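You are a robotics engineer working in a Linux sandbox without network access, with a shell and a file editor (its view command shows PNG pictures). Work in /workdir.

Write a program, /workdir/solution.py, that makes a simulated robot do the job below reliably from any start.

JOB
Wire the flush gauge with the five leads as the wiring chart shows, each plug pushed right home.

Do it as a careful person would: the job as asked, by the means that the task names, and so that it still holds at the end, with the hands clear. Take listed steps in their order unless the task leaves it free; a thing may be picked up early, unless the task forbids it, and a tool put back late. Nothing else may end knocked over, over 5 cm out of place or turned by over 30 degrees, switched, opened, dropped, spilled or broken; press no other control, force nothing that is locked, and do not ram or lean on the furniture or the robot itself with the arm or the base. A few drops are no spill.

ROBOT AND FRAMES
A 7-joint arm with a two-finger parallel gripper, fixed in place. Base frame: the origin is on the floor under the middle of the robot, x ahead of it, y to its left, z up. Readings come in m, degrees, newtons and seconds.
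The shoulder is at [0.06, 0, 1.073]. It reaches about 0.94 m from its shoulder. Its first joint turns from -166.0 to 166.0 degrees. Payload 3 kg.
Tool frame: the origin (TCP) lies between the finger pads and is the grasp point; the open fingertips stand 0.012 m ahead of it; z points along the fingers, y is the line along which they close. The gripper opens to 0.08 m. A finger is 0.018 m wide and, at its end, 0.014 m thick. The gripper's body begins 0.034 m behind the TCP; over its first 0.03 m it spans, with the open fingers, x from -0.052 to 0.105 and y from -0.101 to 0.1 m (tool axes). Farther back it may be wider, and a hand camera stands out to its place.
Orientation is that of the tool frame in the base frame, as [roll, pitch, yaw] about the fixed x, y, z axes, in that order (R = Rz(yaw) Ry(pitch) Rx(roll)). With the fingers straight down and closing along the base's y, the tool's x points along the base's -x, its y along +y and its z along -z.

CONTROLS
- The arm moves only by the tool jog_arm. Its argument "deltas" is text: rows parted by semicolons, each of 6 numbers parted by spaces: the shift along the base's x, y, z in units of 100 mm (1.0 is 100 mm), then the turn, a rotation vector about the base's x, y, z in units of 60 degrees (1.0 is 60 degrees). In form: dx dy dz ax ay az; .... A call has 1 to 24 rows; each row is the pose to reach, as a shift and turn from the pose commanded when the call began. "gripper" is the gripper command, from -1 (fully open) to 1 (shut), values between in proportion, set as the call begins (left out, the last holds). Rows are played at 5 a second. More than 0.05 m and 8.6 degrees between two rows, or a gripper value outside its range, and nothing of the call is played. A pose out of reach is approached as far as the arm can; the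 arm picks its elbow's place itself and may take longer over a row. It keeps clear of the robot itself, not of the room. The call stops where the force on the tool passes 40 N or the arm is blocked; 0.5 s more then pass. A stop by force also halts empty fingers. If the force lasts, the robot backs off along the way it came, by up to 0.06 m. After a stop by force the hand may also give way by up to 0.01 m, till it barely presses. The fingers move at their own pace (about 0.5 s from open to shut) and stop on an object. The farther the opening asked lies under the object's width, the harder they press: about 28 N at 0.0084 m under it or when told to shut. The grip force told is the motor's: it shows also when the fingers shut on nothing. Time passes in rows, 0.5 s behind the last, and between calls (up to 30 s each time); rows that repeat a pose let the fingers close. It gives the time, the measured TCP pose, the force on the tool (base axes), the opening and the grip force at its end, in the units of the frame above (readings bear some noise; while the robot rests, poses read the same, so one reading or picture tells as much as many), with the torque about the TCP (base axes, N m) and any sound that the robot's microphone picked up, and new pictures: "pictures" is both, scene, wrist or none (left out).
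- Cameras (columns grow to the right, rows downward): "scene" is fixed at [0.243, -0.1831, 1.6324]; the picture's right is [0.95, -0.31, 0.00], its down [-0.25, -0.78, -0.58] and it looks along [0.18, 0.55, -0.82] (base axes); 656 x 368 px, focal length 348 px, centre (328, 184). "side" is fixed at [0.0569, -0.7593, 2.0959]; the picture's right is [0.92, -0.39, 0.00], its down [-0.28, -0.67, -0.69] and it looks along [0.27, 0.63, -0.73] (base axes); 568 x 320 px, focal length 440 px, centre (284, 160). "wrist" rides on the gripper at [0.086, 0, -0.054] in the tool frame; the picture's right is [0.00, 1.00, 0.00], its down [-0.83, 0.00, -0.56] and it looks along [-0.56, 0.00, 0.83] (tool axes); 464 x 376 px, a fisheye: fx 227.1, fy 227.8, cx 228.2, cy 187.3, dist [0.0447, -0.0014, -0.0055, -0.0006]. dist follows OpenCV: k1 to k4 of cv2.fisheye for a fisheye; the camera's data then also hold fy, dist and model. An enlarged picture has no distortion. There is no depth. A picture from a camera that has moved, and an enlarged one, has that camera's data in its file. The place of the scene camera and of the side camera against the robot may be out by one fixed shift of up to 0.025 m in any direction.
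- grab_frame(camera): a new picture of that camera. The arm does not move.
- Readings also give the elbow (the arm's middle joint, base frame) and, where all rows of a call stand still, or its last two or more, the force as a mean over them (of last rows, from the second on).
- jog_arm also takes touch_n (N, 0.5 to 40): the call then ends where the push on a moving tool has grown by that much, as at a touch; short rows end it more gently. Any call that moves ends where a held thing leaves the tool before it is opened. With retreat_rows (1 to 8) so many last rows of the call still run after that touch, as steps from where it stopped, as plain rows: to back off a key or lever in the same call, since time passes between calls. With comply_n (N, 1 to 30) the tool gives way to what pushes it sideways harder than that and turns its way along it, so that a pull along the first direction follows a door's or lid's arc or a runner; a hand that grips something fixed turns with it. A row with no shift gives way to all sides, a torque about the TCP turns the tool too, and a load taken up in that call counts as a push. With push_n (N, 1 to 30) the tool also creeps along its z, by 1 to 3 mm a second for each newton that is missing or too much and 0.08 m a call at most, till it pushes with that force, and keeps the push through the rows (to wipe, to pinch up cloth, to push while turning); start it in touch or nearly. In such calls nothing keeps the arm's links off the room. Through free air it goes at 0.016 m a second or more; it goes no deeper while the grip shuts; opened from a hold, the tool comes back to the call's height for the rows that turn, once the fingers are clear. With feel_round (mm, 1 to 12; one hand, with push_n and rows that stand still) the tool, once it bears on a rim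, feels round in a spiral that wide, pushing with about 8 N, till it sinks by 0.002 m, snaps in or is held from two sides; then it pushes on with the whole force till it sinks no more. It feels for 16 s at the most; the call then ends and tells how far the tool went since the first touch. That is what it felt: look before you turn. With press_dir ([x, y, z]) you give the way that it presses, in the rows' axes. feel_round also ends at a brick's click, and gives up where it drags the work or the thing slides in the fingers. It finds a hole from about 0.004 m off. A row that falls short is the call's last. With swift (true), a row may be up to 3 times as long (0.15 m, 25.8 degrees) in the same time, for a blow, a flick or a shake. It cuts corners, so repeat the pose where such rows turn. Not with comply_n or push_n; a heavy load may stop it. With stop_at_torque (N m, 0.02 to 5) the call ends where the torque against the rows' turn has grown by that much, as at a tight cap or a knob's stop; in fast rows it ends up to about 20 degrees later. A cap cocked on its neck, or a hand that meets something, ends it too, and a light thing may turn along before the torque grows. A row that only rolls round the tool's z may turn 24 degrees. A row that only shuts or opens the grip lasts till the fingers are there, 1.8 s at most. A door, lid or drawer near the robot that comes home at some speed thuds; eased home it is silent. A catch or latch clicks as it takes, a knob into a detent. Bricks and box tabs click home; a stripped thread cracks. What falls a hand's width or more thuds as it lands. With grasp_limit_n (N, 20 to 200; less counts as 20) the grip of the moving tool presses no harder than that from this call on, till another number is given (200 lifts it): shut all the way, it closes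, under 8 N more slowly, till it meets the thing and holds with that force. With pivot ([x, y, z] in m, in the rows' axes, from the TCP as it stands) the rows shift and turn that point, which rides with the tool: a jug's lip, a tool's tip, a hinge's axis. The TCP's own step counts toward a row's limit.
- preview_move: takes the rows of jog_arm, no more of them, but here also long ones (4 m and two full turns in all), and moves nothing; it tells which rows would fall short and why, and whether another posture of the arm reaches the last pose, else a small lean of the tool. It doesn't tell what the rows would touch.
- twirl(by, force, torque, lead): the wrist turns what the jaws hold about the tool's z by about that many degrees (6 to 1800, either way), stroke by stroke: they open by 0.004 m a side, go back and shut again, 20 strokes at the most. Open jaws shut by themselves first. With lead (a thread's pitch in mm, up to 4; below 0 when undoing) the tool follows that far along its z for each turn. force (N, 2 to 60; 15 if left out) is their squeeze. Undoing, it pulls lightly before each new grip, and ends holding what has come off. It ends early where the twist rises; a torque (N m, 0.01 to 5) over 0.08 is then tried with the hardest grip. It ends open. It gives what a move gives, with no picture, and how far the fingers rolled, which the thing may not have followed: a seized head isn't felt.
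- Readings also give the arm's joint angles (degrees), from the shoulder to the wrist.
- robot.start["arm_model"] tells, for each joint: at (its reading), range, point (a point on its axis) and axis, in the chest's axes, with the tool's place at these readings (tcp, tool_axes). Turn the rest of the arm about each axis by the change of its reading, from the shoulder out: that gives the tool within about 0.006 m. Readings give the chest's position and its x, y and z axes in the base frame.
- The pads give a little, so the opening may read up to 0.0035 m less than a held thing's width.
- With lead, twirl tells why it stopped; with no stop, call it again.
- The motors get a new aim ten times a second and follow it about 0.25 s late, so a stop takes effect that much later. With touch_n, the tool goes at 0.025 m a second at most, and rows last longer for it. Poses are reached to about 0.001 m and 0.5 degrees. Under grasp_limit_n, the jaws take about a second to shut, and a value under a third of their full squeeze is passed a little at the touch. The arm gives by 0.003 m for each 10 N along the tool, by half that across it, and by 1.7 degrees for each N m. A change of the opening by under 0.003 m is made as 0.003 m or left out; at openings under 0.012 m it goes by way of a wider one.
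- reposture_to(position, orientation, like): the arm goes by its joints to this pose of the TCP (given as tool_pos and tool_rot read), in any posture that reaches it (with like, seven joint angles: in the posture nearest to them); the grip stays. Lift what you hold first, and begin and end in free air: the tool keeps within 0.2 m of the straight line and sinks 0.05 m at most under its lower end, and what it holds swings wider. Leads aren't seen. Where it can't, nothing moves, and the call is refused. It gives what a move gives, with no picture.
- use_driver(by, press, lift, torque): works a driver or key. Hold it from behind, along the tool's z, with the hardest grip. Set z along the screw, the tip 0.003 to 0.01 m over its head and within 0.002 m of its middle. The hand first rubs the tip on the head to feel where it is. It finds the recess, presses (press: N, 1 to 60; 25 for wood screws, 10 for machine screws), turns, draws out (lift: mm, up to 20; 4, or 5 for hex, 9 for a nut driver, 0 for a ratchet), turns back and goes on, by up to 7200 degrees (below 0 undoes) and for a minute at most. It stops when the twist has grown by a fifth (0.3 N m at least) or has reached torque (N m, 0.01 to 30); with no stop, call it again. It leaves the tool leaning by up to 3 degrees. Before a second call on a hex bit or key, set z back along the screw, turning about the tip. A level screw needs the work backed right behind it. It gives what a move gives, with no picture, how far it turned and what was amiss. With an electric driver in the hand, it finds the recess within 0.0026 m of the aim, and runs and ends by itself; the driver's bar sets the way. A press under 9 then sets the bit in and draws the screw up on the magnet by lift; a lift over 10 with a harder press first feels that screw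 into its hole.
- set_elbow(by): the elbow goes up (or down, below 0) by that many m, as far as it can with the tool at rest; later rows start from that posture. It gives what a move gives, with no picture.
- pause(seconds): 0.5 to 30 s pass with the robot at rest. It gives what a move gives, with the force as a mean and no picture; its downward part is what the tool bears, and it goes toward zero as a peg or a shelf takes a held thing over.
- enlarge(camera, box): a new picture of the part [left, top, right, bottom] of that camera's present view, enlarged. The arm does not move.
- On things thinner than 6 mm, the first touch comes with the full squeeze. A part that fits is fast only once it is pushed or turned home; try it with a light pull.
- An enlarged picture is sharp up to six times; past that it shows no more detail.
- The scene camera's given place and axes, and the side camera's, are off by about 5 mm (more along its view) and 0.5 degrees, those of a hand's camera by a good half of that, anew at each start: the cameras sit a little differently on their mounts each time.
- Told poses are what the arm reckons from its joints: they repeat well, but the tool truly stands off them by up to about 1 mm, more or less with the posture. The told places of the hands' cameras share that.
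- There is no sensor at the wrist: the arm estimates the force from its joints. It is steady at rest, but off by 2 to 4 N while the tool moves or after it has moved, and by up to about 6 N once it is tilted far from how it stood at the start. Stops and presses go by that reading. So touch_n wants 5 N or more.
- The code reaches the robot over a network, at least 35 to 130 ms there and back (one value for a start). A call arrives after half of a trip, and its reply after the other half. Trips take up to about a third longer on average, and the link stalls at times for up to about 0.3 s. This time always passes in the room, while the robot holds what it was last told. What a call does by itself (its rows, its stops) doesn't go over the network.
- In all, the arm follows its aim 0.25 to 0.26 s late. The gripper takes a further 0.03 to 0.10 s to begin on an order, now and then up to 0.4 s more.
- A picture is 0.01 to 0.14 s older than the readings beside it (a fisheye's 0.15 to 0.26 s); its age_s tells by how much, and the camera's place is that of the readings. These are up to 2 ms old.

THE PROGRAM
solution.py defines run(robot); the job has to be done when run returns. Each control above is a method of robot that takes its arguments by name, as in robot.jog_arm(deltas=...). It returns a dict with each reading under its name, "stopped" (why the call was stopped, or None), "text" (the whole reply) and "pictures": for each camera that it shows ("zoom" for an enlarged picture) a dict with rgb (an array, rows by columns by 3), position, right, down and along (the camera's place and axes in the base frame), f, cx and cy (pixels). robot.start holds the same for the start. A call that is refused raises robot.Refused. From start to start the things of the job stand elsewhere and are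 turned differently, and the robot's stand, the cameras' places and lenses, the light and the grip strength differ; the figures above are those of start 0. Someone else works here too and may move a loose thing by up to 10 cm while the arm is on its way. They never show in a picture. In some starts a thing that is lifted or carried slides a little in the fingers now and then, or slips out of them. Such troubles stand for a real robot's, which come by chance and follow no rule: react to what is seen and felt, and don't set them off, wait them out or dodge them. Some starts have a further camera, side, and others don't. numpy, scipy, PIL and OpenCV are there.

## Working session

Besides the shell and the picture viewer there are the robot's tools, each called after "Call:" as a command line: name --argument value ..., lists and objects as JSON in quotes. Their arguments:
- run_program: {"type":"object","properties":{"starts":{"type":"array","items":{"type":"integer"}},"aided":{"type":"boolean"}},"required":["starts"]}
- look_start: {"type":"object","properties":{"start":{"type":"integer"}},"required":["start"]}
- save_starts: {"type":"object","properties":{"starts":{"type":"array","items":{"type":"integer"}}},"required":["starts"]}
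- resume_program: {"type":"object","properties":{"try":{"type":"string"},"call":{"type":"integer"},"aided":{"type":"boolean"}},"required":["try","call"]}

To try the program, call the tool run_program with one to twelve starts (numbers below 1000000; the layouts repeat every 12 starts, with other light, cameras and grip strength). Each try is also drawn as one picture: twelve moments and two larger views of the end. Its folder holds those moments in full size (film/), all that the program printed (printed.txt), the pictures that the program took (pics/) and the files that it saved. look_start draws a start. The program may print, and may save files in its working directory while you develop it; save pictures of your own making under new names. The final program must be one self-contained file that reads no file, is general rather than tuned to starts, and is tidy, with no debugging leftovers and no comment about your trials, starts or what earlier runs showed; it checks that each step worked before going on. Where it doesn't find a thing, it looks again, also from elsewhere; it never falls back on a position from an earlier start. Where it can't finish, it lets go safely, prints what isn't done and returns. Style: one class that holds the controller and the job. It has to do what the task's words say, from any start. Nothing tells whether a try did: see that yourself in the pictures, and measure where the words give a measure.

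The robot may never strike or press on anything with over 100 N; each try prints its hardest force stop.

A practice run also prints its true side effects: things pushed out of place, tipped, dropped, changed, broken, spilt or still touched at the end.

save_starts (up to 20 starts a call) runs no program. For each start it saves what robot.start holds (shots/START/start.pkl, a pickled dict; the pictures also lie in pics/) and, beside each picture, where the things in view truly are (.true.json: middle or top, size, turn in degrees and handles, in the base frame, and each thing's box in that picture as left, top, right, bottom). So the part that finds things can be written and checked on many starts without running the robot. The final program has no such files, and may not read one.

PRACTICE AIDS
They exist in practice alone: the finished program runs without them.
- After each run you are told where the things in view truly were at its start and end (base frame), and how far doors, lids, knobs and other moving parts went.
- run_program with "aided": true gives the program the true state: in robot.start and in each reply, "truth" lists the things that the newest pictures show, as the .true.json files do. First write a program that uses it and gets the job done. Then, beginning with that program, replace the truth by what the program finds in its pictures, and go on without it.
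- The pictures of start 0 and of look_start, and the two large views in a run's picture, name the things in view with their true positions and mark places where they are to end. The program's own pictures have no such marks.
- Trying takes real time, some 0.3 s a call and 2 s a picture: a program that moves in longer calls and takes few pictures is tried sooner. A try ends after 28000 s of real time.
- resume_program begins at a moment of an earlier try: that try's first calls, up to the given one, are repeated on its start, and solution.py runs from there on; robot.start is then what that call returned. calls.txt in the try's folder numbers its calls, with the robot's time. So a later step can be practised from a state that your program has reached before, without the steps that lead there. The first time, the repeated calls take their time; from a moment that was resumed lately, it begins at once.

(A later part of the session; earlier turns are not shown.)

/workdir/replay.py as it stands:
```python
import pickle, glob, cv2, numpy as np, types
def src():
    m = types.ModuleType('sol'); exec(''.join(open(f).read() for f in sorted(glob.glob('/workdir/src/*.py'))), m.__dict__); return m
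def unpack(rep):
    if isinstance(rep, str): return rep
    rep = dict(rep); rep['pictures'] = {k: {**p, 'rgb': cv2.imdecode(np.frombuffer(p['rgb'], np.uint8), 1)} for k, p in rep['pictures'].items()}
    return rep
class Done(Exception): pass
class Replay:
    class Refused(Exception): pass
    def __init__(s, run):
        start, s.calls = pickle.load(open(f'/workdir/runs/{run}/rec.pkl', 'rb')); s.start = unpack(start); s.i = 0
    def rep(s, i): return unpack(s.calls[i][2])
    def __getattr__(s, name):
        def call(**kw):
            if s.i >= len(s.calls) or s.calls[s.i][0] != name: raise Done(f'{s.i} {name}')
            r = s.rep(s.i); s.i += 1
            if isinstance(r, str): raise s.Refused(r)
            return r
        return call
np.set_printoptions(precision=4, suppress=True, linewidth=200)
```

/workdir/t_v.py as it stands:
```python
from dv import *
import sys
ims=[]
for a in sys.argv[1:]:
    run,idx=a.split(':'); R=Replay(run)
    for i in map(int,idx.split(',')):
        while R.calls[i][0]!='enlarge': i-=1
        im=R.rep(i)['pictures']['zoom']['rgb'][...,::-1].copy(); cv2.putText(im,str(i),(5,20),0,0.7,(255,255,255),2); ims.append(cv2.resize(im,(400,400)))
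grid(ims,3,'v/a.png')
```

```bash
cd /workdir && for r in 025_start1 025_start3 025_start9; do echo == $r; python lg.py $r | cut -c1-170; done
```

```text
== 025_start1
#44 t63 fetch black <G(-57,-165,12) h90 l0 o19 ->-0>
#53 t127 draw_out landing (-210,-50,7)
#82 t172 connect blue <G(-134,147,16) h95 l14 o23 ->-0>
#88 t234 draw_out landing (-130,10,7)
#121 t276 connect blue <G(-137,43,16) h95 l14 o23 ->0>
#137 t323 scan plugged 2 MISSED bla(-179,-297,7) h-57 t90
#153 t331 connect green <G(-194,319,16) h95 l14 o23 ->-0.21>
#159 t395 draw_out landing (-180,50,7)
#192 t437 connect green <G(-238,83,17) h95 l0 o23 ->-0.05>
#224 t496 connect black <G(-187,-356,15) h50 l7 o28 ->-0>
#224 aim TROUBLE the black plug cannot be taken as it lies | at (-187,-356,65) w0.0274
#228 t524 scan plugged 4 MISSED bla(-179,-297,7) h-57 t90
#244 t534 connect yellow <G(-299,367,16) h95 l14 o23 ->0.21>
#250 t600 draw_out landing (-130,-160,7)
#283 t647 replug yellow <G(-19,210,54) h0 l14 o23 ->0.21>
! #287 (-47,209,54) h1 l14 F[-0, 0, -2.6] w0.0136 pop
#288 t708 draw_out landing (-220,-30,7)
#320 t751 connect yellow <G(-219,-112,16) h-95 l14 o23 ->0>
#352 t810 connect black <G(-188,-357,15) h50 l7 o28 ->-0>
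#352 aim TROUBLE the black plug cannot be taken as it lies | at (-189,-357,64) w0.0278
#372 t846 connect black <G(-170,-299,17) h120 l0 o28 ->-0>
#378 t907 draw_out landing (-190,-510,7)
! #390 (-39,-100,50) h-0 l1 F[-2, -0, -2.1] w0.018 stopped in row 5: the force on the tool passed its limit at 40 N (the readings are from after the stop)
#391 t932 push False at (-39,-100,50) F[-1, -1, 1.2] w0.018
#378 plug_in TROUBLE the black plug did not go home | at (-66,-100,49) w0.018
#417 t979 connect black <G(-144,21,16) h20 l14 o28 ->-0>
#423 t1045 draw_out landing (-130,-510,7)
#455 t1088 connect black <G(-111,-470,17) h-60 l28 o28 ->-0>
#466 t1117 push False at (-27,-399,55) F[0, 0, -0.5] w0.0182
#461 plug_in TROUBLE the black plug did not go home | at (-55,-399,55) w0.0182
! #469 (-78,-422,61) h-0 l27 F[0, 1, -2.1] w0.0182 OUT OF REACH
#469 carry TROUBLE what was held did not get to its place | at (-78,-422,61) w0.0182
! #470 (-77,-421,53) h-0 l27 F[-0, -1, -1.8] w0.0182 OUT OF REACH
#475 t1149 scan plugged 7 MISSED bla(-77,-442,10) h166 t101 FALSE <black(-65,-434,7) h-4 s0.70>
#491 t1156 connect black <G(-77,-433,17) h-5 l28 o28 ->-0>
#503 t1202 push False at (-31,-404,41) F[-19, 0, -8.0] w0.0182
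#497 plug_in TROUBLE the black plug did not go home | at (-51,-403,43) w0.0182
#528 t1245 connect black <G(-109,-489,17) h30 l28 o28 ->-0>
#528 connect TROUBLE the black plug stands on its edge | at (-114,-492,17) w0.0123
#552 t1283 replug black <G(-18,-100,55) h0 l14 o28 ->-0>
! #556 (-46,-99,54) h-0 l14 F[0, 0, -0.3] w0.018 pop
#557 t1344 draw_out landing (-140,-450,7)
#589 t1387 connect black <G(-96,-364,17) h20 l28 o28 ->-0>
#589 connect TROUBLE the black plug stands on its edge | at (-100,-367,16) w0.0122
#613 t1425 replug black <G(-16,-100,55) h0 l14 o28 ->-0>
! #617 (-43,-100,54) h-0 l14 F[-0, 0, -1.8] w0.018 pop
#618 t1486 draw_out landing (-200,-450,7)
#1 work TROUBLE CAP | at (-15,-100,104) w0.027
== 025_start3
#44 t61 fetch black <G(-68,-254,12) h90 l0 o20 ->-0>
#52 t124 draw_out landing (-240,-10,7)
#65 t159 scan plugged 0 MISSED bla(-196,-365,9) h-165 t90 FALSE <black(-193,-352,7) h110 s0.64>
#81 t166 connect blue <G(-116,-327,16) h-95 l14 o23 ->-0>
#87 t226 draw_out landing (-130,40,7)
#119 t267 connect blue <G(-134,89,16) h95 l14 o23 ->0>
#135 t315 scan plugged 2 MISSED bla(-196,-365,9) h-168 t90 FALSE <black(-194,-351,7) h110 s0.65>
#151 t322 connect yellow <G(-230,327,16) h95 l14 o23 ->0.21>
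#157 t386 draw_out landing (-130,-210,7)
#174 t421 scan plugged 3 MISSED bla(-196,-365,9) h-172 t90 FALSE <black(-194,-351,7) h110 s0.65>
#190 t428 connect yellow <G(-126,-277,19) h-90 l21 o23 ->0>
! #204 (-21,100,46) h0 l41 F[-0, -1, 0.0] w0.0135 stopped in row 5: it sank and bears again, or is held from two sides
#205 t461 push False at (-20,100,46) F[-1, -0, 0.5] w0.0135
#198 plug_in TROUBLE the yellow plug did not go home | at (-47,100,46) w0.0135
#214 t500 scan plugged 3 MISSED bla(-196,-365,9) h-172 t90
#230 t505 connect yellow <G(-86,274,16) h-0 l14 o23 ->0>
#245 t551 scan plugged 4 MISSED bla(-196,-365,9) h-172 t90 FALSE <black(-193,-353,7) h110 s0.64>
#261 t558 connect black <G(-237,-359,15) h-20 l7 o28 ->-0>
#267 t618 draw_out landing (-250,-490,7)
#295 t669 connect green <G(-163,-411,16) h-85 l14 o23 ->-0.05>
#301 t733 draw_out landing (-130,-410,7)
#334 t776 connect green <G(-93,-502,15) h-85 l7 o23 ->-0.21>
#366 t832 connect black <G(-134,82,16) h-20 l14 o28 ->-0>
#366 aim TROUBLE the black plug cannot be taken as it lies | at (-134,82,65) w0.0279
#386 t864 connect black <G(-214,-422,16) h-90 l14 o28 ->-0>
#392 t930 draw_out landing (-130,-510,7)
! #405 (-24,-100,56) h1 l12 F[-2, 0, -0.3] w0.018 stopped in row 5: it sank and bears again, or is held from two sides
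#425 t983 connect black <G(-144,-447,17) h170 l28 o28 ->-0>
#425 connect TROUBLE the black plug stands on its edge | at (-152,-446,17) w0.0123
#449 t1022 replug black <G(-18,-100,54) h-0 l14 o28 ->-0>
! #453 (-46,-99,54) h0 l14 F[1, 2, -0.2] w0.0183 pop
#454 t1083 draw_out landing (-190,-510,7)
#486 t1129 connect black <G(-200,-427,17) h185 l28 o28 ->-0>
#486 connect TROUBLE the black plug stands on its edge | at (-201,-427,16) w0.0123
#510 t1169 replug black <G(-16,-100,54) h-0 l14 o28 ->-0>
! #514 (-44,-99,54) h-0 l14 F[1, 1, -0.7] w0.0183 pop
#515 t1229 draw_out landing (-150,-450,7)
! #527 (-19,-100,56) h1 l12 F[-2, -1, 0.5] w0.0183 stopped in row 5: it sank and bears again, or is held from two sides
#528 t1254 push False at (-19,-100,56) F[-3, -1, 1.2] w0.0183
#515 plug_in TROUBLE the black plug did not go home | at (-46,-99,56) w0.0183
#555 t1298 connect black <G(-136,-129,16) h-35 l14 o28 ->-0>
#561 t1360 draw_out landing (-210,-440,7)
! #573 (-24,-99,56) h-0 l16 F[-1, 1, -1.3] w0.0183 stopped in row 5: it sank and bears again, or is held from two sides
#595 t1418 connect black <G(-226,-349,17) h170 l28 o28 ->-0>
#595 aim TROUBLE the black plug is no longer where it was | at (-226,-349,67) w0.0273
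#615 t1454 connect black <G(-226,-351,17) h170 l28 o28 ->-0>
#615 connect TROUBLE the black plug stands on its edge | at (-226,-351,17) w0.0123
#639 t1494 replug black <G(-19,-100,53) h-0 l19 o28 ->-0>
! #643 (-47,-100,52) h-0 l19 F[0, 0, 1.2] w0.0183 pop
#644 t1554 draw_out landing (-170,-390,7)
#1 work TROUBLE CAP | at (-18,-100,103) w0.0273
== 025_start9
#44 t66 fetch black <G(-58,-318,14) h-45 l18 o32 ->-0>
#49 t123 draw_out landing (-130,-90,7)
#79 t168 connect green <G(-143,298,15) h95 l7 o23 ->-0.21>
! #92 (-208,-53,433) h-70 l14 F[0, 0, 0.3] w0.0138 OUT OF REACH
#85 draw_out TROUBLE the green lead was stopped on its way | at (-208,-53,433) w0.0138
! #93 (-207,-54,433) h-70 l14 F[0, 0, 0.1] w0.0138 OUT OF REACH
#93 carry TROUBLE what was held did not get to its place | at (-207,-54,433) w0.0138
! #94 (-207,-54,431) h-70 l14 F[-0, 0, 0.1] w0.0138 OUT OF REACH
! #103 (-207,-54,431) h-70 l14 F[-0, 0, 0.3] w0.0338 thud
#120 t269 connect blue <G(-155,-353,15) h-90 l7 o23 ->-0>
#126 t331 draw_out landing (-130,20,7)
#158 t374 connect blue <G(-118,95,16) h90 l14 o23 ->0>
#189 t431 connect black <G(-130,-265,16) h110 l14 o28 ->-0>
! #196 (-138,-265,183) h112 l14 F[-0, -0, -2.2] w0.0182 TOUCH
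! #198 (-141,-264,230) h112 l14 F[1, -0, -5.5] w0.0182 TOUCH
#195 hoist TROUBLE the black lead is caught | at (-142,-265,170) w0.0182
#210 t483 gap -0 2.8
#207 t501 scan plugged 2 SUSPECTS {-0.3: np.float64(0.0027999999999999262)}
#225 t506 replug blue <G(-19,-300,53) h0 l7 o23 ->-0>
! #229 (-49,-300,53) h0 l7 F[0, 0, -0.2] w0.0138 pop
#255 t565 connect black <G(-131,-205,16) h110 l14 o28 ->-0>
#261 t626 draw_out landing (-130,-450,7)
#293 t671 replug black <G(-18,-100,54) h0 l14 o28 ->-0>
! #299 (-45,-100,56) h-0 l14 F[-0, -0, -0.7] w0.0182 pop
#300 t733 draw_out landing (-130,-390,7)
! #312 (-21,-100,60) h-1 l11 F[-3, -0, -1.1] w0.0182 stopped in row 5: it sank and bears again, or is held from two sides
#313 t757 push False at (-21,-100,59) F[-2, 0, -0.8] w0.0182
#300 plug_in TROUBLE the black plug did not go home | at (-48,-100,60) w0.0182
#339 t804 connect yellow <G(-163,401,16) h85 l14 o23 ->0.21>
#345 t871 draw_out landing (-130,-210,7)
#378 t914 connect yellow <G(-128,-266,15) h-90 l7 o23 ->0>
#410 t972 connect black <G(-92,-359,16) h15 l14 o28 ->-0>
#416 t1033 draw_out landing (-200,-510,7)
#447 t1082 connect black <G(-207,-444,15) h-100 l7 o28 ->-0>
#453 t1144 draw_out landing (-190,-440,7)
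#483 t1192 connect red <G(-263,254,16) h90 l14 o23 ->0.32>
#489 t1252 draw_out landing (-190,-50,7)
! #501 (-22,318,51) h1 l13 F[-2, -0, 0.9] w0.0138 stopped in row 5: it sank and bears again, or is held from two sides
#502 t1276 push False at (-19,318,50) F[-0, 0, 0.4] w0.0138
#489 plug_in TROUBLE the red plug did not go home | at (-47,319,50) w0.0138
#531 t1323 connect red <G(-137,351,16) h-10 l14 o23 ->0.05>
#537 t1389 draw_out landing (-130,-220,7)
#570 t1436 replug red <G(-20,50,53) h0 l14 o23 ->0.05>
! #574 (-47,50,53) h-0 l14 F[-2, 0, 0.4] w0.0139 pop
#575 t1495 draw_out landing (-170,150,7)
#1 work TROUBLE CAP | at (-15,49,101) w0.023
```

```bash
cd /workdir && grep -h "in_hand" runs/025_start1/log.txt runs/025_start3/log.txt | cut -c1-190; python t_v.py 025_start1:99,388,434,464,500,567 025_start3:202,525,571
```

```text
#98-100 t241 cpu0.2 in_hand <blue(-34.1,-300.0,43.4) h0.1 p0.8 s0.43> from <blue(-44.2,-300.0,45.0) h0.1 p0.0 s0.00> TRUE blu(-45,-299,46) h0 t95
#130-132 t294 cpu0.1 in_hand <blue(-44.2,-0.0,47.5) h0.1 p-8.0 s0.46> from <blue(-44.2,0.0,45.0) h0.1 p0.0 s0.00> TRUE blu(-47,1,46) h1 t90
#169-171 t402 cpu0.2 in_hand <green(-35.1,-210.0,43.1) h0.1 p-0.3 s0.42> from <green(-44.2,-210.0,45.0) h0.1 p0.0 s0.00> TRUE gre(-47,-209,46) h0 t92
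#201-203 t456 cpu0.3 in_hand <green(-33.3,-50.0,38.8) h0.1 p8.7 s0.50> from <green(-44.2,-50.0,45.0) h0.1 p0.0 s0.00> TRUE gre(-46,-49,46) h0 t90
#260-262 t607 cpu0.4 in_hand <yellow(-49.4,210.0,47.9) h0.1 p-3.5 s0.56> from <yellow(-44.2,210.0,45.0) h0.1 p0.0 s0.00> TRUE yel(-45,210,46) h1 t91
#297-299 t715 cpu0.2 in_hand <yellow(-33.0,210.0,42.4) h0.1 p-3.3 s0.40> from <yellow(-44.2,210.0,45.0) h0.1 p0.0 s0.00> TRUE yel(-46,209,45) h1 t90
#329-331 t770 cpu0.2 in_hand <yellow(-44.6,100.0,44.8) h0.1 p-17.5 s0.38> from <yellow(-44.2,100.0,45.0) h0.1 p0.0 s0.00> TRUE yel(-49,99,46) h0 t89
#387-389 t914 cpu0.3 in_hand <black(-33.3,-100.0,46.5) h0.1 p8.5 s0.62> from <black(-43.3,-100.0,45.0) h0.1 p0.0 s0.00> TRUE bla(-45,-99,50) h-179 t105
#433-435 t1052 cpu0.2 in_hand <black(-33.1,-100.0,48.3) h0.1 p-21.5 s0.43> from <black(-43.3,-100.0,45.0) h0.1 p0.0 s0.00> TRUE bla(-45,-100,46) h-180 t93
#463-465 t1107 cpu0.2 in_hand <black(-33.3,-400.0,53.4) h0.1 p-10.0 s0.36> from <black(-43.3,-400.0,45.0) h0.1 p0.0 s0.00> TRUE bla(-57,-400,47) h-180 t100
#499-501 t1176 cpu0.2 in_hand <black(-37.5,-400.0,39.2) h0.1 p23.0 s0.57> from <black(-43.3,-400.0,45.0) h0.1 p0.0 s0.00> TRUE bla(-38,-399,42) h179 t126
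#566-568 t1351 cpu0.2 in_hand <black(-32.1,-100.0,47.7) h0.1 p-22.5 s0.51> from <black(-43.3,-100.0,45.0) h0.1 p0.0 s0.00> TRUE bla(-47,-99,46) h-179 t91
#627-629 t1493 cpu0.3 in_hand <black(-38.3,-100.0,42.7) h0.1 p1.5 s0.53> from <black(-43.3,-100.0,45.0) h0.1 p0.0 s0.00> TRUE bla(-46,-99,46) h-180 t89
#96-98 t233 cpu0.2 in_hand <blue(-43.5,-300.0,45.9) h-0.0 p2.2 s0.65> from <blue(-44.2,-300.0,45.0) h-0.0 p0.0 s0.00> TRUE blu(-46,-300,46) h0 t91
#128-130 t285 cpu0.1 in_hand <blue(-46.4,-0.0,46.0) h-0.0 p-0.8 s0.50> from <blue(-44.2,-0.0,45.0) h-0.0 p0.0 s0.00> TRUE blu(-47,0,45) h0 t90
#167-169 t392 cpu0.2 in_hand <yellow(-47.8,210.0,46.6) h-0.0 p-2.8 s0.60> from <yellow(-44.2,210.0,45.0) h-0.0 p0.0 s0.00> TRUE yel(-47,210,45) h0 t90
#201-203 t448 cpu0.2 in_hand <yellow(-36.5,100.0,43.4) h-0.0 p6.8 s0.51> from <yellow(-44.2,100.0,45.0) h-0.0 p0.0 s0.00> TRUE yel(-27,100,48) h23 t113
#238-240 t522 cpu0.4 in_hand <yellow(-41.6,100.0,44.2) h-0.0 p1.5 s0.59> from <yellow(-44.2,100.0,45.0) h-0.0 p0.0 s0.00> TRUE yel(-47,100,45) h0 t90
#311-313 t740 cpu0.3 in_hand <green(-44.0,-50.0,44.9) h-0.0 p-1.0 s0.54> from <green(-44.2,-50.0,45.0) h-0.0 p0.0 s0.00> TRUE gre(-46,-50,45) h0 t90
#343-345 t795 cpu0.3 in_hand <green(-47.0,-210.0,47.8) h-0.0 p-2.5 s0.56> from <green(-44.2,-210.0,45.0) h-0.0 p0.0 s0.00> TRUE gre(-46,-210,46) h0 t90
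#402-404 t937 cpu0.2 in_hand <black(-43.7,-100.0,45.4) h-0.0 p-0.7 s0.67> from <black(-43.3,-100.0,45.0) h-0.0 p0.0 s0.00> TRUE bla(-44,-100,45) h-180 t90
#463-465 t1090 cpu0.2 in_hand <black(-36.7,-100.0,43.9) h-0.0 p-0.3 s0.53> from <black(-43.3,-100.0,45.0) h-0.0 p0.0 s0.00> TRUE bla(-45,-100,46) h-180 t87
#524-526 t1236 cpu0.2 in_hand <black(-43.7,-100.0,46.7) h-0.0 p-5.0 s0.67> from <black(-43.3,-100.0,45.0) h-0.0 p0.0 s0.00> TRUE bla(-44,-100,47) h-180 t86
#570-572 t1367 cpu0.3 in_hand <black(-32.1,-100.0,51.7) h-0.0 p-12.0 s0.48> from <black(-43.3,-100.0,45.0) h-0.0 p0.0 s0.00> TRUE bla(-44,-100,45) h-180 t91
#653-655 t1561 cpu0.2 in_hand <black(-40.7,-100.0,44.8) h-0.0 p-9.0 s0.59> from <black(-43.3,-100.0,45.0) h-0.0 p0.0 s0.00> TRUE bla(-44,-100,47) h-180 t86
```

View /workdir/v/a.png

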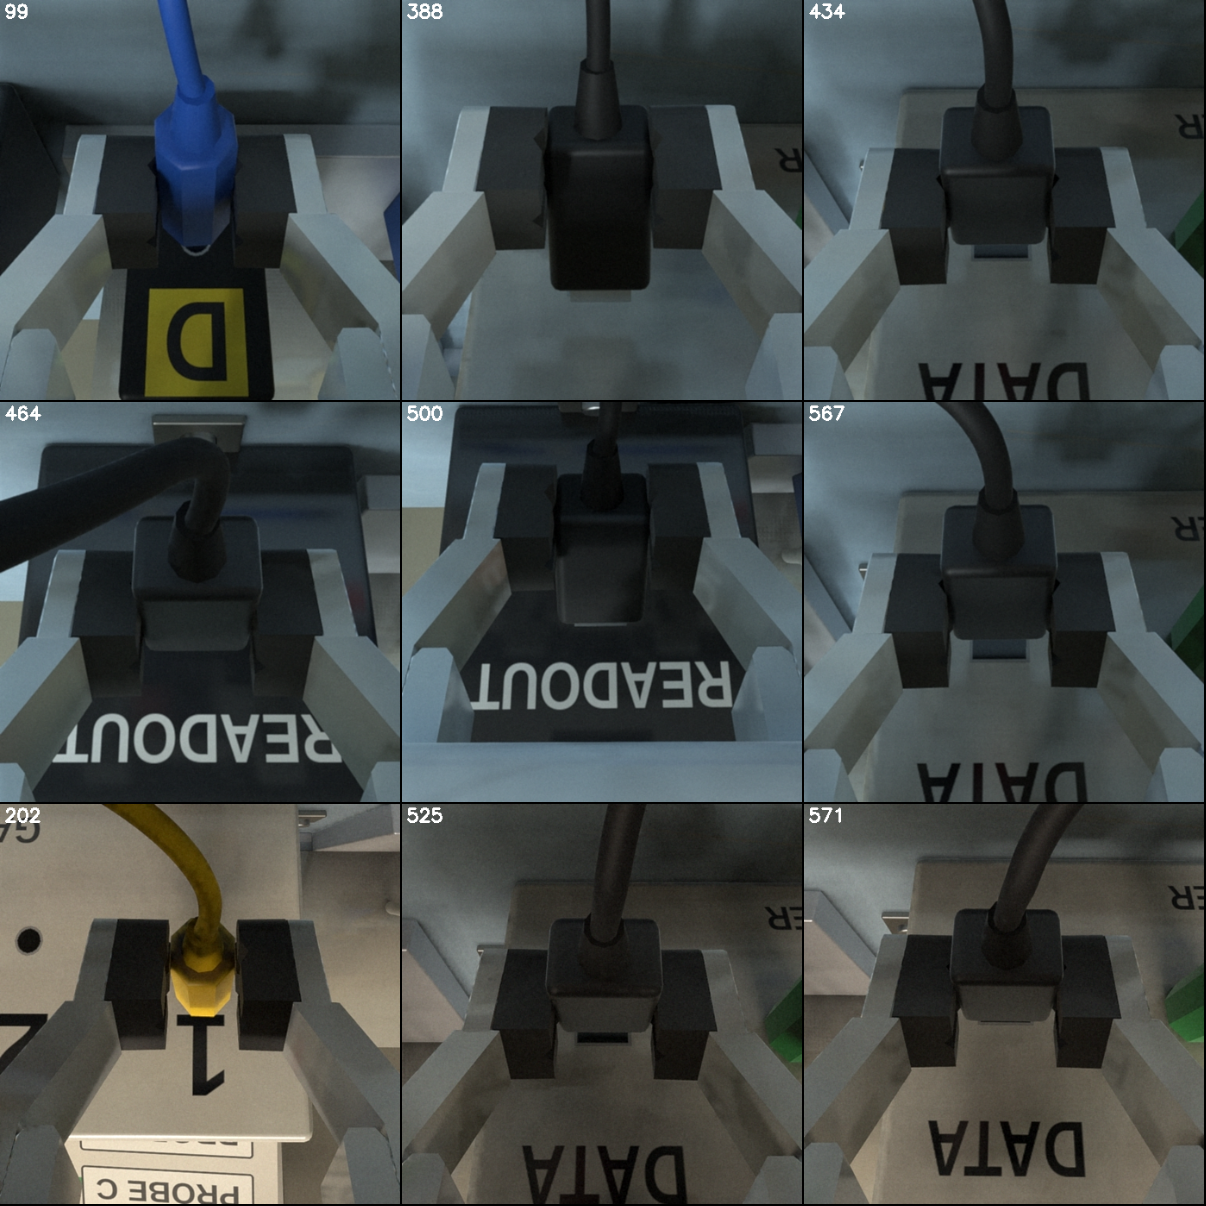

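```bash
cd /workdir && cat t_q.py; python t_q.py 025_start1 460 471 | cut -c1-220; python - <<'E'
from replay import *
R=Replay('025_start1')
print(R.calls[469][1]['deltas'][:900]); print(R.calls[469][2]['text'])
print(R.start['arm_model']['range'])
E
```

```text
from dv import *; import sys
m=src(); R,w=state(m,sys.argv[1])
for i in range(int(sys.argv[2]),int(sys.argv[3])):
    n,k,r=R.calls[i]
    if isinstance(r,str): print(i,n,r); continue
    if 'tool_pos' not in r: print(i,n); continue
    w.note(r); print(i,n[:5],'t%.0f'%r['clock'],(w.in_gauge(w.position)*1000).round(1),'h%.0f l%.0f r%.0f'%(w.heading,w.lean,w.roll),'F',r['wrist_force'],'w',r['gripper_width'],[int(q) for q in r['joint angles']],r.get('heard') or '',(r['stopped'] or '')[:45],[l[45:150] for l in r['text'].split('\n') if 'reach' in l][:1] or '')
460 jog_a t1099 [-108.5 -477.3   17.2] h-60 l28 r-0 F [0.7, 0.3, -0.6] w 0.0182 [-141, -43, 131, 149, -22, -16, 84]   
461 jog_a t1104 [ -55.5 -400.3   70.7] h0 l28 r-0 F [1.7, -1.3, -1.4] w 0.0182 [-155, -33, 137, 143, -53, -32, 48]   
462 jog_a t1105 [ -56.5 -400.1   55.4] h0 l28 r-0 F [0.1, 0.5, -1.7] w 0.0182 [-159, -35, 142, 144, -47, -33, 42]   
463 pause t1107 [ -56.5 -400.1   55.5] h0 l28 r-0 F [0.1, 0.5, -1.7] w 0.0182 [-159, -35, 142, 144, -47, -32, 42]   
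464 enlarge
465 jog_a t1111 [ -32.7 -400.    55.4] h-0 l28 r0 F [0.4, 1.3, -1.6] w 0.0182 [-158, -37, 140, 138, -54, -31, 51]   
466 jog_a t1114 [ -27.8 -399.5   55.5] h0 l28 r0 F [-1.1, -0.2, -0.8] w 0.0182 [-159, -37, 141, 137, -56, -30, 52]  stopped in row 13: the force on the tool chan 
467 jog_a t1117 [ -27.8 -399.9   55.4] h0 l27 r0 F [0.4, 0.4, -0.5] w 0.0182 [-160, -37, 141, 136, -58, -29, 53]  stopped in row 10: the force on the tool chan 
468 jog_a t1120 [ -55.4 -399.5   55.3] h0 l28 r0 F [0.5, 0.0, -1.6] w 0.0182 [-157, -36, 140, 143, -50, -33, 45]   
469 jog_a t1123 [ -78.8 -422.7   61.2] h-0 l27 r-0 F [0.5, 1.0, -2.1] w 0.0182 [-163, -32, 142, 147, -49, -32, 39]   ['n: row 4 (row 4: joint 1, 6 at its end (1 is at the shoulder); short by 0.012 m and 0.0 degrees)']
470 jog_a t1124 [ -77.9 -421.6   53.4] h-0 l27 r-1 F [-0.3, -1.1, -1.8] w 0.0182 [-162, -33, 142, 146, -48, -33, 38]   ['n: row 3 (row 3: joint 1, 6 at its end (1 is at the shoulder); short by 0.006 m and 1.0 degrees)']
0.00000 0.00000 0.04714 -0.00000 0.00000 -0.00000; 0.00000 0.00000 0.04714 -0.00000 0.00000 -0.00000; -0.15972 -0.16028 0.04714 -0.00029 -0.00000 -0.00000; -0.31944 -0.32056 0.04714 -0.00059 -0.00000 -0.00000; -0.47916 -0.48083 0.04714 -0.00088 -0.00000 -0.00000; -0.63889 -0.64111 0.04714 -0.00118 -0.00000 -0.00000; -0.79861 -0.80139 0.04714 -0.00147 -0.00000 -0.00000; -0.79861 -0.80139 0.04714 -0.00147 -0.00000 -0.00000; -0.79861 -0.80139 -0.06878 -0.00147 -0.00000 -0.00000; -0.79861 -0.80139 -0.18469 -0.00147 -0.00000 -0.00000; -0.79861 -0.80139 -0.18469 -0.00147 -0.00000 -0.00000
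clock: 1122.9
tool_pos: [0.5277, -0.0837, 0.8005]
tool_rot: [-179.8, 27.2, 179.7]
wrist_force: [0.5, 1.0, -2.1]
torque: [0.16, 0.09, -0.05]
gripper_width: 0.0182
gripper_force: 42.7
joint angles: [-163.6, -32.1, 142.3, 147.3, -49.6, -32.6, 39.0]
elbow: [0.2879, 0.014, 1.3061]
out of reach, approached as far as the arm can: row 4 (row 4: joint 1, 6 at its end (1 is at the shoulder); short by 0.012 m and 0.0 degrees)
joints allow a turn about the tool's z of: [80.0, -250.0]
chest position: [-0.0001, 0.0001, 1.0729]
chest axes: [[1.0, 0.0, 0.0], [0.0, 1.0, 0.0], [0.0, 0.0, 1.0]]
stops so far: 1, the hardest at 40 N
[[-164.0, 164.0], [-99.0, 99.0], [-164.0, 164.0], [6.0, 174.0], [-164.0, 164.0], [-33.0, 179.0], [-209.0, 119.0]]
```

```bash
cd /workdir && grep -n -A16 "def topple" old/v3/*.py old/v2/*.py | cut -c1-190 | head -60; cat t_s.py mk_sights.py
```

```text
old/v3/50_job.py:86:    def topple(self, grasp):
old/v3/50_job.py-87-        """Tips a flat plug that stands on its edge over with one finger, to each side in turn."""
old/v3/50_job.py-88-        position, heading, lean, _ = grasp.pose
old/v3/50_job.py-89-        start = self.grasp_at(position, heading, lean, 0.0, 0.0, 2.0 * FLAT[2]).pose[0], heading, lean, 0.0
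old/v3/50_job.py-90-        for _ in range(2):
old/v3/50_job.py-91-            self.topple_side = -self.topple_side
old/v3/50_job.py-92-            end = start[0] + self.topple_side * (grasp.opening / 2 + 0.006) * ahead(heading + 90.0), *start[1:]
old/v3/50_job.py-93-            if self.fits(end, grasp.opening, self.heights()):
old/v3/50_job.py-94-                self.grip(grasp.opening)
old/v3/50_job.py-95-                self.lower(start)
old/v3/50_job.py-96-                self.move(end, 0.003, touch_n=8.0)
old/v3/50_job.py-97-                break
old/v3/50_job.py-98-        self.move_by(0.05 * UP, 0.012)
old/v3/50_job.py-99-
old/v3/50_job.py-100-    def lay(self, colour):
old/v3/50_job.py-101-        """Lays what is held in a clear place."""
old/v3/50_job.py-102-        pose = self.resting_pose(colour)
--
old/v2/50_job.py:61:    def topple(self, grasp):
old/v2/50_job.py-62-        """Tips a flat plug that stands on its edge over with one finger, to each side in turn."""
old/v2/50_job.py-63-        position, heading, lean, _ = grasp.pose
old/v2/50_job.py-64-        start = self.grasp_at(position, heading, lean, 0.0, 0.0, 2.0 * FLAT[2]).pose
old/v2/50_job.py-65-        heights = self.heights()
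old/v2/50_job.py-66-        for _ in range(2):
old/v2/50_job.py-67-            self.topple_side = -self.topple_side
old/v2/50_job.py-68-            end = position * (1.0, 1.0, 0.0) + start[0] * UP + self.topple_side * (grasp.opening / 2 + 0.006) * ahead(heading + 90.0), *start[1:]
old/v2/50_job.py-69-            if self.fits(end, grasp.opening, heights):
old/v2/50_job.py-70-                self.grip(grasp.opening)
old/v2/50_job.py-71-                self.lower(start)
old/v2/50_job.py-72-                self.move(end, 0.003, touch_n=8.0)
old/v2/50_job.py-73-                break
old/v2/50_job.py-74-        self.move_by(0.05 * UP, 0.012)
old/v2/50_job.py-75-
old/v2/50_job.py-76-    def lay(self, plug, around, grasp):
old/v2/50_job.py-77-        """Lays the plug that is held, or drawn by a cord, in a clear place."""
from dv import *; import pickle,time,sys
m=src(); S=pickle.load(open('sights.pkl','rb')); R,w=state(m,'024_start0'); w.settle=lambda *a:None
ims=[]; E=[]; t0=time.process_time()
for k,s in S.items():
    t=s["truth"]
    if len(sys.argv)>1 and not k[0].startswith(sys.argv[1]): continue
    if np.linalg.norm((s['mid']-t['centre'])[:2])>0.02: continue
    odd=abs(t['tilt']-90)>3 or t['centre'][2]>0.7495
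    v=m.changed(s['view'],rgb=s['view'].rgb.astype(np.float32)); w.set_frame(s['origin'],s['facing']); w.zoom=lambda *a:v
    p=w.sight(m.new_plug(s['colour'],s['mid'],s['heading']))
    A=m.plug_axes(p.heading,p.pitch); e=(p.middle-0.0015*A[:,0]-t['centre'])@m.plug_axes(p.heading,0.0)*1000
    eh=m.wrap(p.heading-t['yaw']-90); ep=p.pitch-(t['tilt']-90); E.append([*e,eh,ep,p.score])
    bad=abs(e).max()>2.9 or abs(ep)>4 or p.score<0.55
    if odd or bad: print('BAD' if bad else '   ',k,s['colour'],'|' if p.shape==m.ON_EDGE else '',t['centre'][2],t['tilt'],'err',e.round(1),'%.0f %.0f s%.2f'%(eh,ep,p.score))
    if bad:
        im=v.rgb[...,::-1].astype(np.uint8).copy()
        for q in m.project(v,p.middle+m.outline(p,v)[0]@A.T): cv2.circle(im,tuple(q.round().astype(int)),1,(255,0,255),-1)
        cv2.putText(im,'%s %d'%k,(5,20),0,0.6,(255,255,255),2); ims.append(cv2.resize(im,(330,330)))
E=np.array(E); print(len(E),'median',np.median(E,0),'p90',np.percentile(abs(E),90,axis=0),'cpu/call %.2f'%((time.process_time()-t0)/len(E)))
if ims: grid(ims[:16],4,'v/a.png')
"""collects (view, guess, truth) of every logged sight into sights.pkl"""
from dv import *; import glob,os,re,pickle
m=src(); out=pickle.load(open('sights.pkl','rb')) if os.path.exists('sights.pkl') else {}
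for f in sorted(glob.glob('runs/0*/log.txt')):
    run=f.split('/')[1]; L=[l for l in open(f) if ' sight ' in l and 'TRUE' in l]
    if not L or any(k[0]==run for k in out) or not os.path.exists(f'runs/{run}/rec.pkl'): continue
    try: R,w=state(m,run)
    except Exception as e: print(run,'skip',e); continue
    for l in L:
        a,b=map(int,re.match(r'#(\d+)-(\d+)',l).groups())
        g=re.search(r'from <(\w+)\|?\(([-\d.]+),([-\d.]+),([-\d.]+)\) h([-\d.]+)',l)
        i=b-1
        if R.calls[i][0]!='enlarge': continue
        w.note(R.calls[i-1][2]); rep=R.rep(i); v=w.as_view(rep['pictures']['zoom'])
        mid=w.place(*[float(x)/1000 for x in g.groups()[1:4]])
        T=[t for t in rep['truth'] if 'plug' in t['name'] and g.group(1) in t['name']]
        if not T: continue
        t=min(T,key=lambda t:np.linalg.norm(t['centre']-mid))
        v.rgb=v.rgb.astype(np.uint8)
        out[run,i]=dict(view=v,colour=g.group(1),mid=mid,heading=float(g.group(5)),truth=t,origin=w.origin,facing=w.facing)
pickle.dump(out,open('sights.pkl','wb')); print(len(out))
```

```bash
cd /workdir && python t_q.py 025_start1 451 461 | cut -c1-200; python t_q.py 025_start4 82 95 | cut -c1-200; python - <<'E'
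from dv import *; import glob,os
m=src()
for d in sorted(glob.glob('runs/02[345]*')):
    run=os.path.basename(d); R=Replay(run); out=[]
    for i,(n,k,r) in enumerate(R.calls):
        if n=='reposture_to' and not isinstance(r,str):
            q=np.array(r['joint angles']); l=np.array(k['like'])
            if abs(q[2])>45 or abs(q[0]-l[0])>45: out.append((i,q.astype(int).tolist()))
    print(run,sum(n=='reposture_to' for n,_,_ in R.calls),out)
E
```

```text
451 enlarge
452 repos t1086 [-111.1 -469.4  219.4] h-60 l28 r0 F [-0.4, 0.2, -1.3] w 0.027 [-44, -11, 28, 154, -42, 20, 82]   
453 preview_move
454 jog_a t1088 [-110.7 -469.8   67.4] h-60 l28 r-0 F [0.0, 1.6, -1.9] w 0.027 [-134, -33, 122, 153, -24, -9, 82]   
455 pause t1090 [-110.6 -469.5   67.5] h-60 l28 r-0 F [0.6, 1.2, -0.7] w 0.027 [-134, -33, 122, 153, -24, -9, 82]   
456 enlarge
457 jog_a t1094 [-108.  -478.    66.8] h-60 l28 r0 F [1.6, 0.1, -0.8] w 0.027 [-136, -33, 123, 152, -24, -10, 81]   
458 jog_a t1096 [-107.7 -477.3   24.3] h-60 l28 r-0 F [1.7, 0.3, -0.3] w 0.027 [-142, -41, 130, 149, -22, -15, 84]   
459 jog_a t1098 [-108.5 -477.3   17.1] h-60 l28 r-0 F [1.0, 0.2, -1.3] w 0.027 [-141, -43, 131, 149, -22, -16, 84]   
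460 jog_a t1099 [-108.5 -477.3   17.2] h-60 l28 r-0 F [0.7, 0.3, -0.6] w 0.0182 [-141, -43, 131, 149, -22, -16, 84]   
82 jog_a t184 [-130.2 -526.7   66.1] h-90 l28 r0 F [1.9, 1.0, 1.7] w 0.027 [-125, -53, 120, 146, 79, 16, 18]   
83 pause t186 [-130.1 -526.7   66.3] h-90 l28 r0 F [1.9, 1.2, 1.6] w 0.027 [-125, -53, 120, 146, 79, 16, 18]   
84 enlarge
85 jog_a t189 [-129.  -524.6   67.3] h-89 l28 r-0 F [0.5, 2.6, 2.4] w 0.027 [-124, -53, 120, 146, 78, 16, 18]   
86 jog_a t192 [-129.9 -523.7   24.7] h-89 l28 r-0 F [-0.7, 2.2, 0.6] w 0.027 [-130, -57, 128, 142, 88, 14, 12]   
87 jog_a t194 [-129.6 -524.7   17.1] h-89 l28 r0 F [1.4, 1.2, 1.6] w 0.027 [-132, -58, 129, 141, 91, 13, 10]   
88 jog_a t195 [-129.4 -525.    16. ] h-89 l28 r0 F [0.9, 2.0, 2.3] w 0.018 [-132, -58, 129, 141, 91, 13, 10]   
89 jog_a t201 [ -54.4 -399.7   69.6] h-0 l28 r0 F [1.1, 1.9, 1.9] w 0.018 [-115, -44, 113, 146, 120, 38, -100]   
90 jog_a t202 [ -55.4 -399.9   54.6] h-0 l28 r0 F [-0.2, 1.9, 0.4] w 0.018 [-116, -47, 115, 146, 124, 39, -102]   
91 pause t204 [ -55.4 -400.    54.5] h-0 l28 r0 F [-0.2, 1.8, 0.3] w 0.018 [-116, -47, 115, 146, 124, 39, -102]   
92 enlarge
93 jog_a t208 [ -35.5 -400.1   54.7] h0 l28 r0 F [-1.3, 1.3, 0.1] w 0.018 [-118, -48, 116, 142, 121, 39, -99]  stopped in row 17: the force on the tool chan 
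94 jog_a t214 [ -28.5 -399.8   56.1] h1 l27 r0 F [-0.7, 1.4, 0.4] w 0.018 [-118, -49, 116, 141, 118, 39, -96] snap stopped in row 5: it sank and bears again, or 
023_start0 33 []
023_start10 60 []
023_start2 40 []
023_start7 58 []
024_start0 47 [(309, [141, 39, -88, 131, 31, 57, 91])]
024_start10 48 [(297, [7, -9, 46, 143, -7, 48, 119])]
024_start2 45 []
024_start7 38 []
025_start1 36 [(317, [-43, -63, 79, 143, 50, 74, 92])]
025_start3 38 []
025_start4 27 []
025_start9 30 []
```

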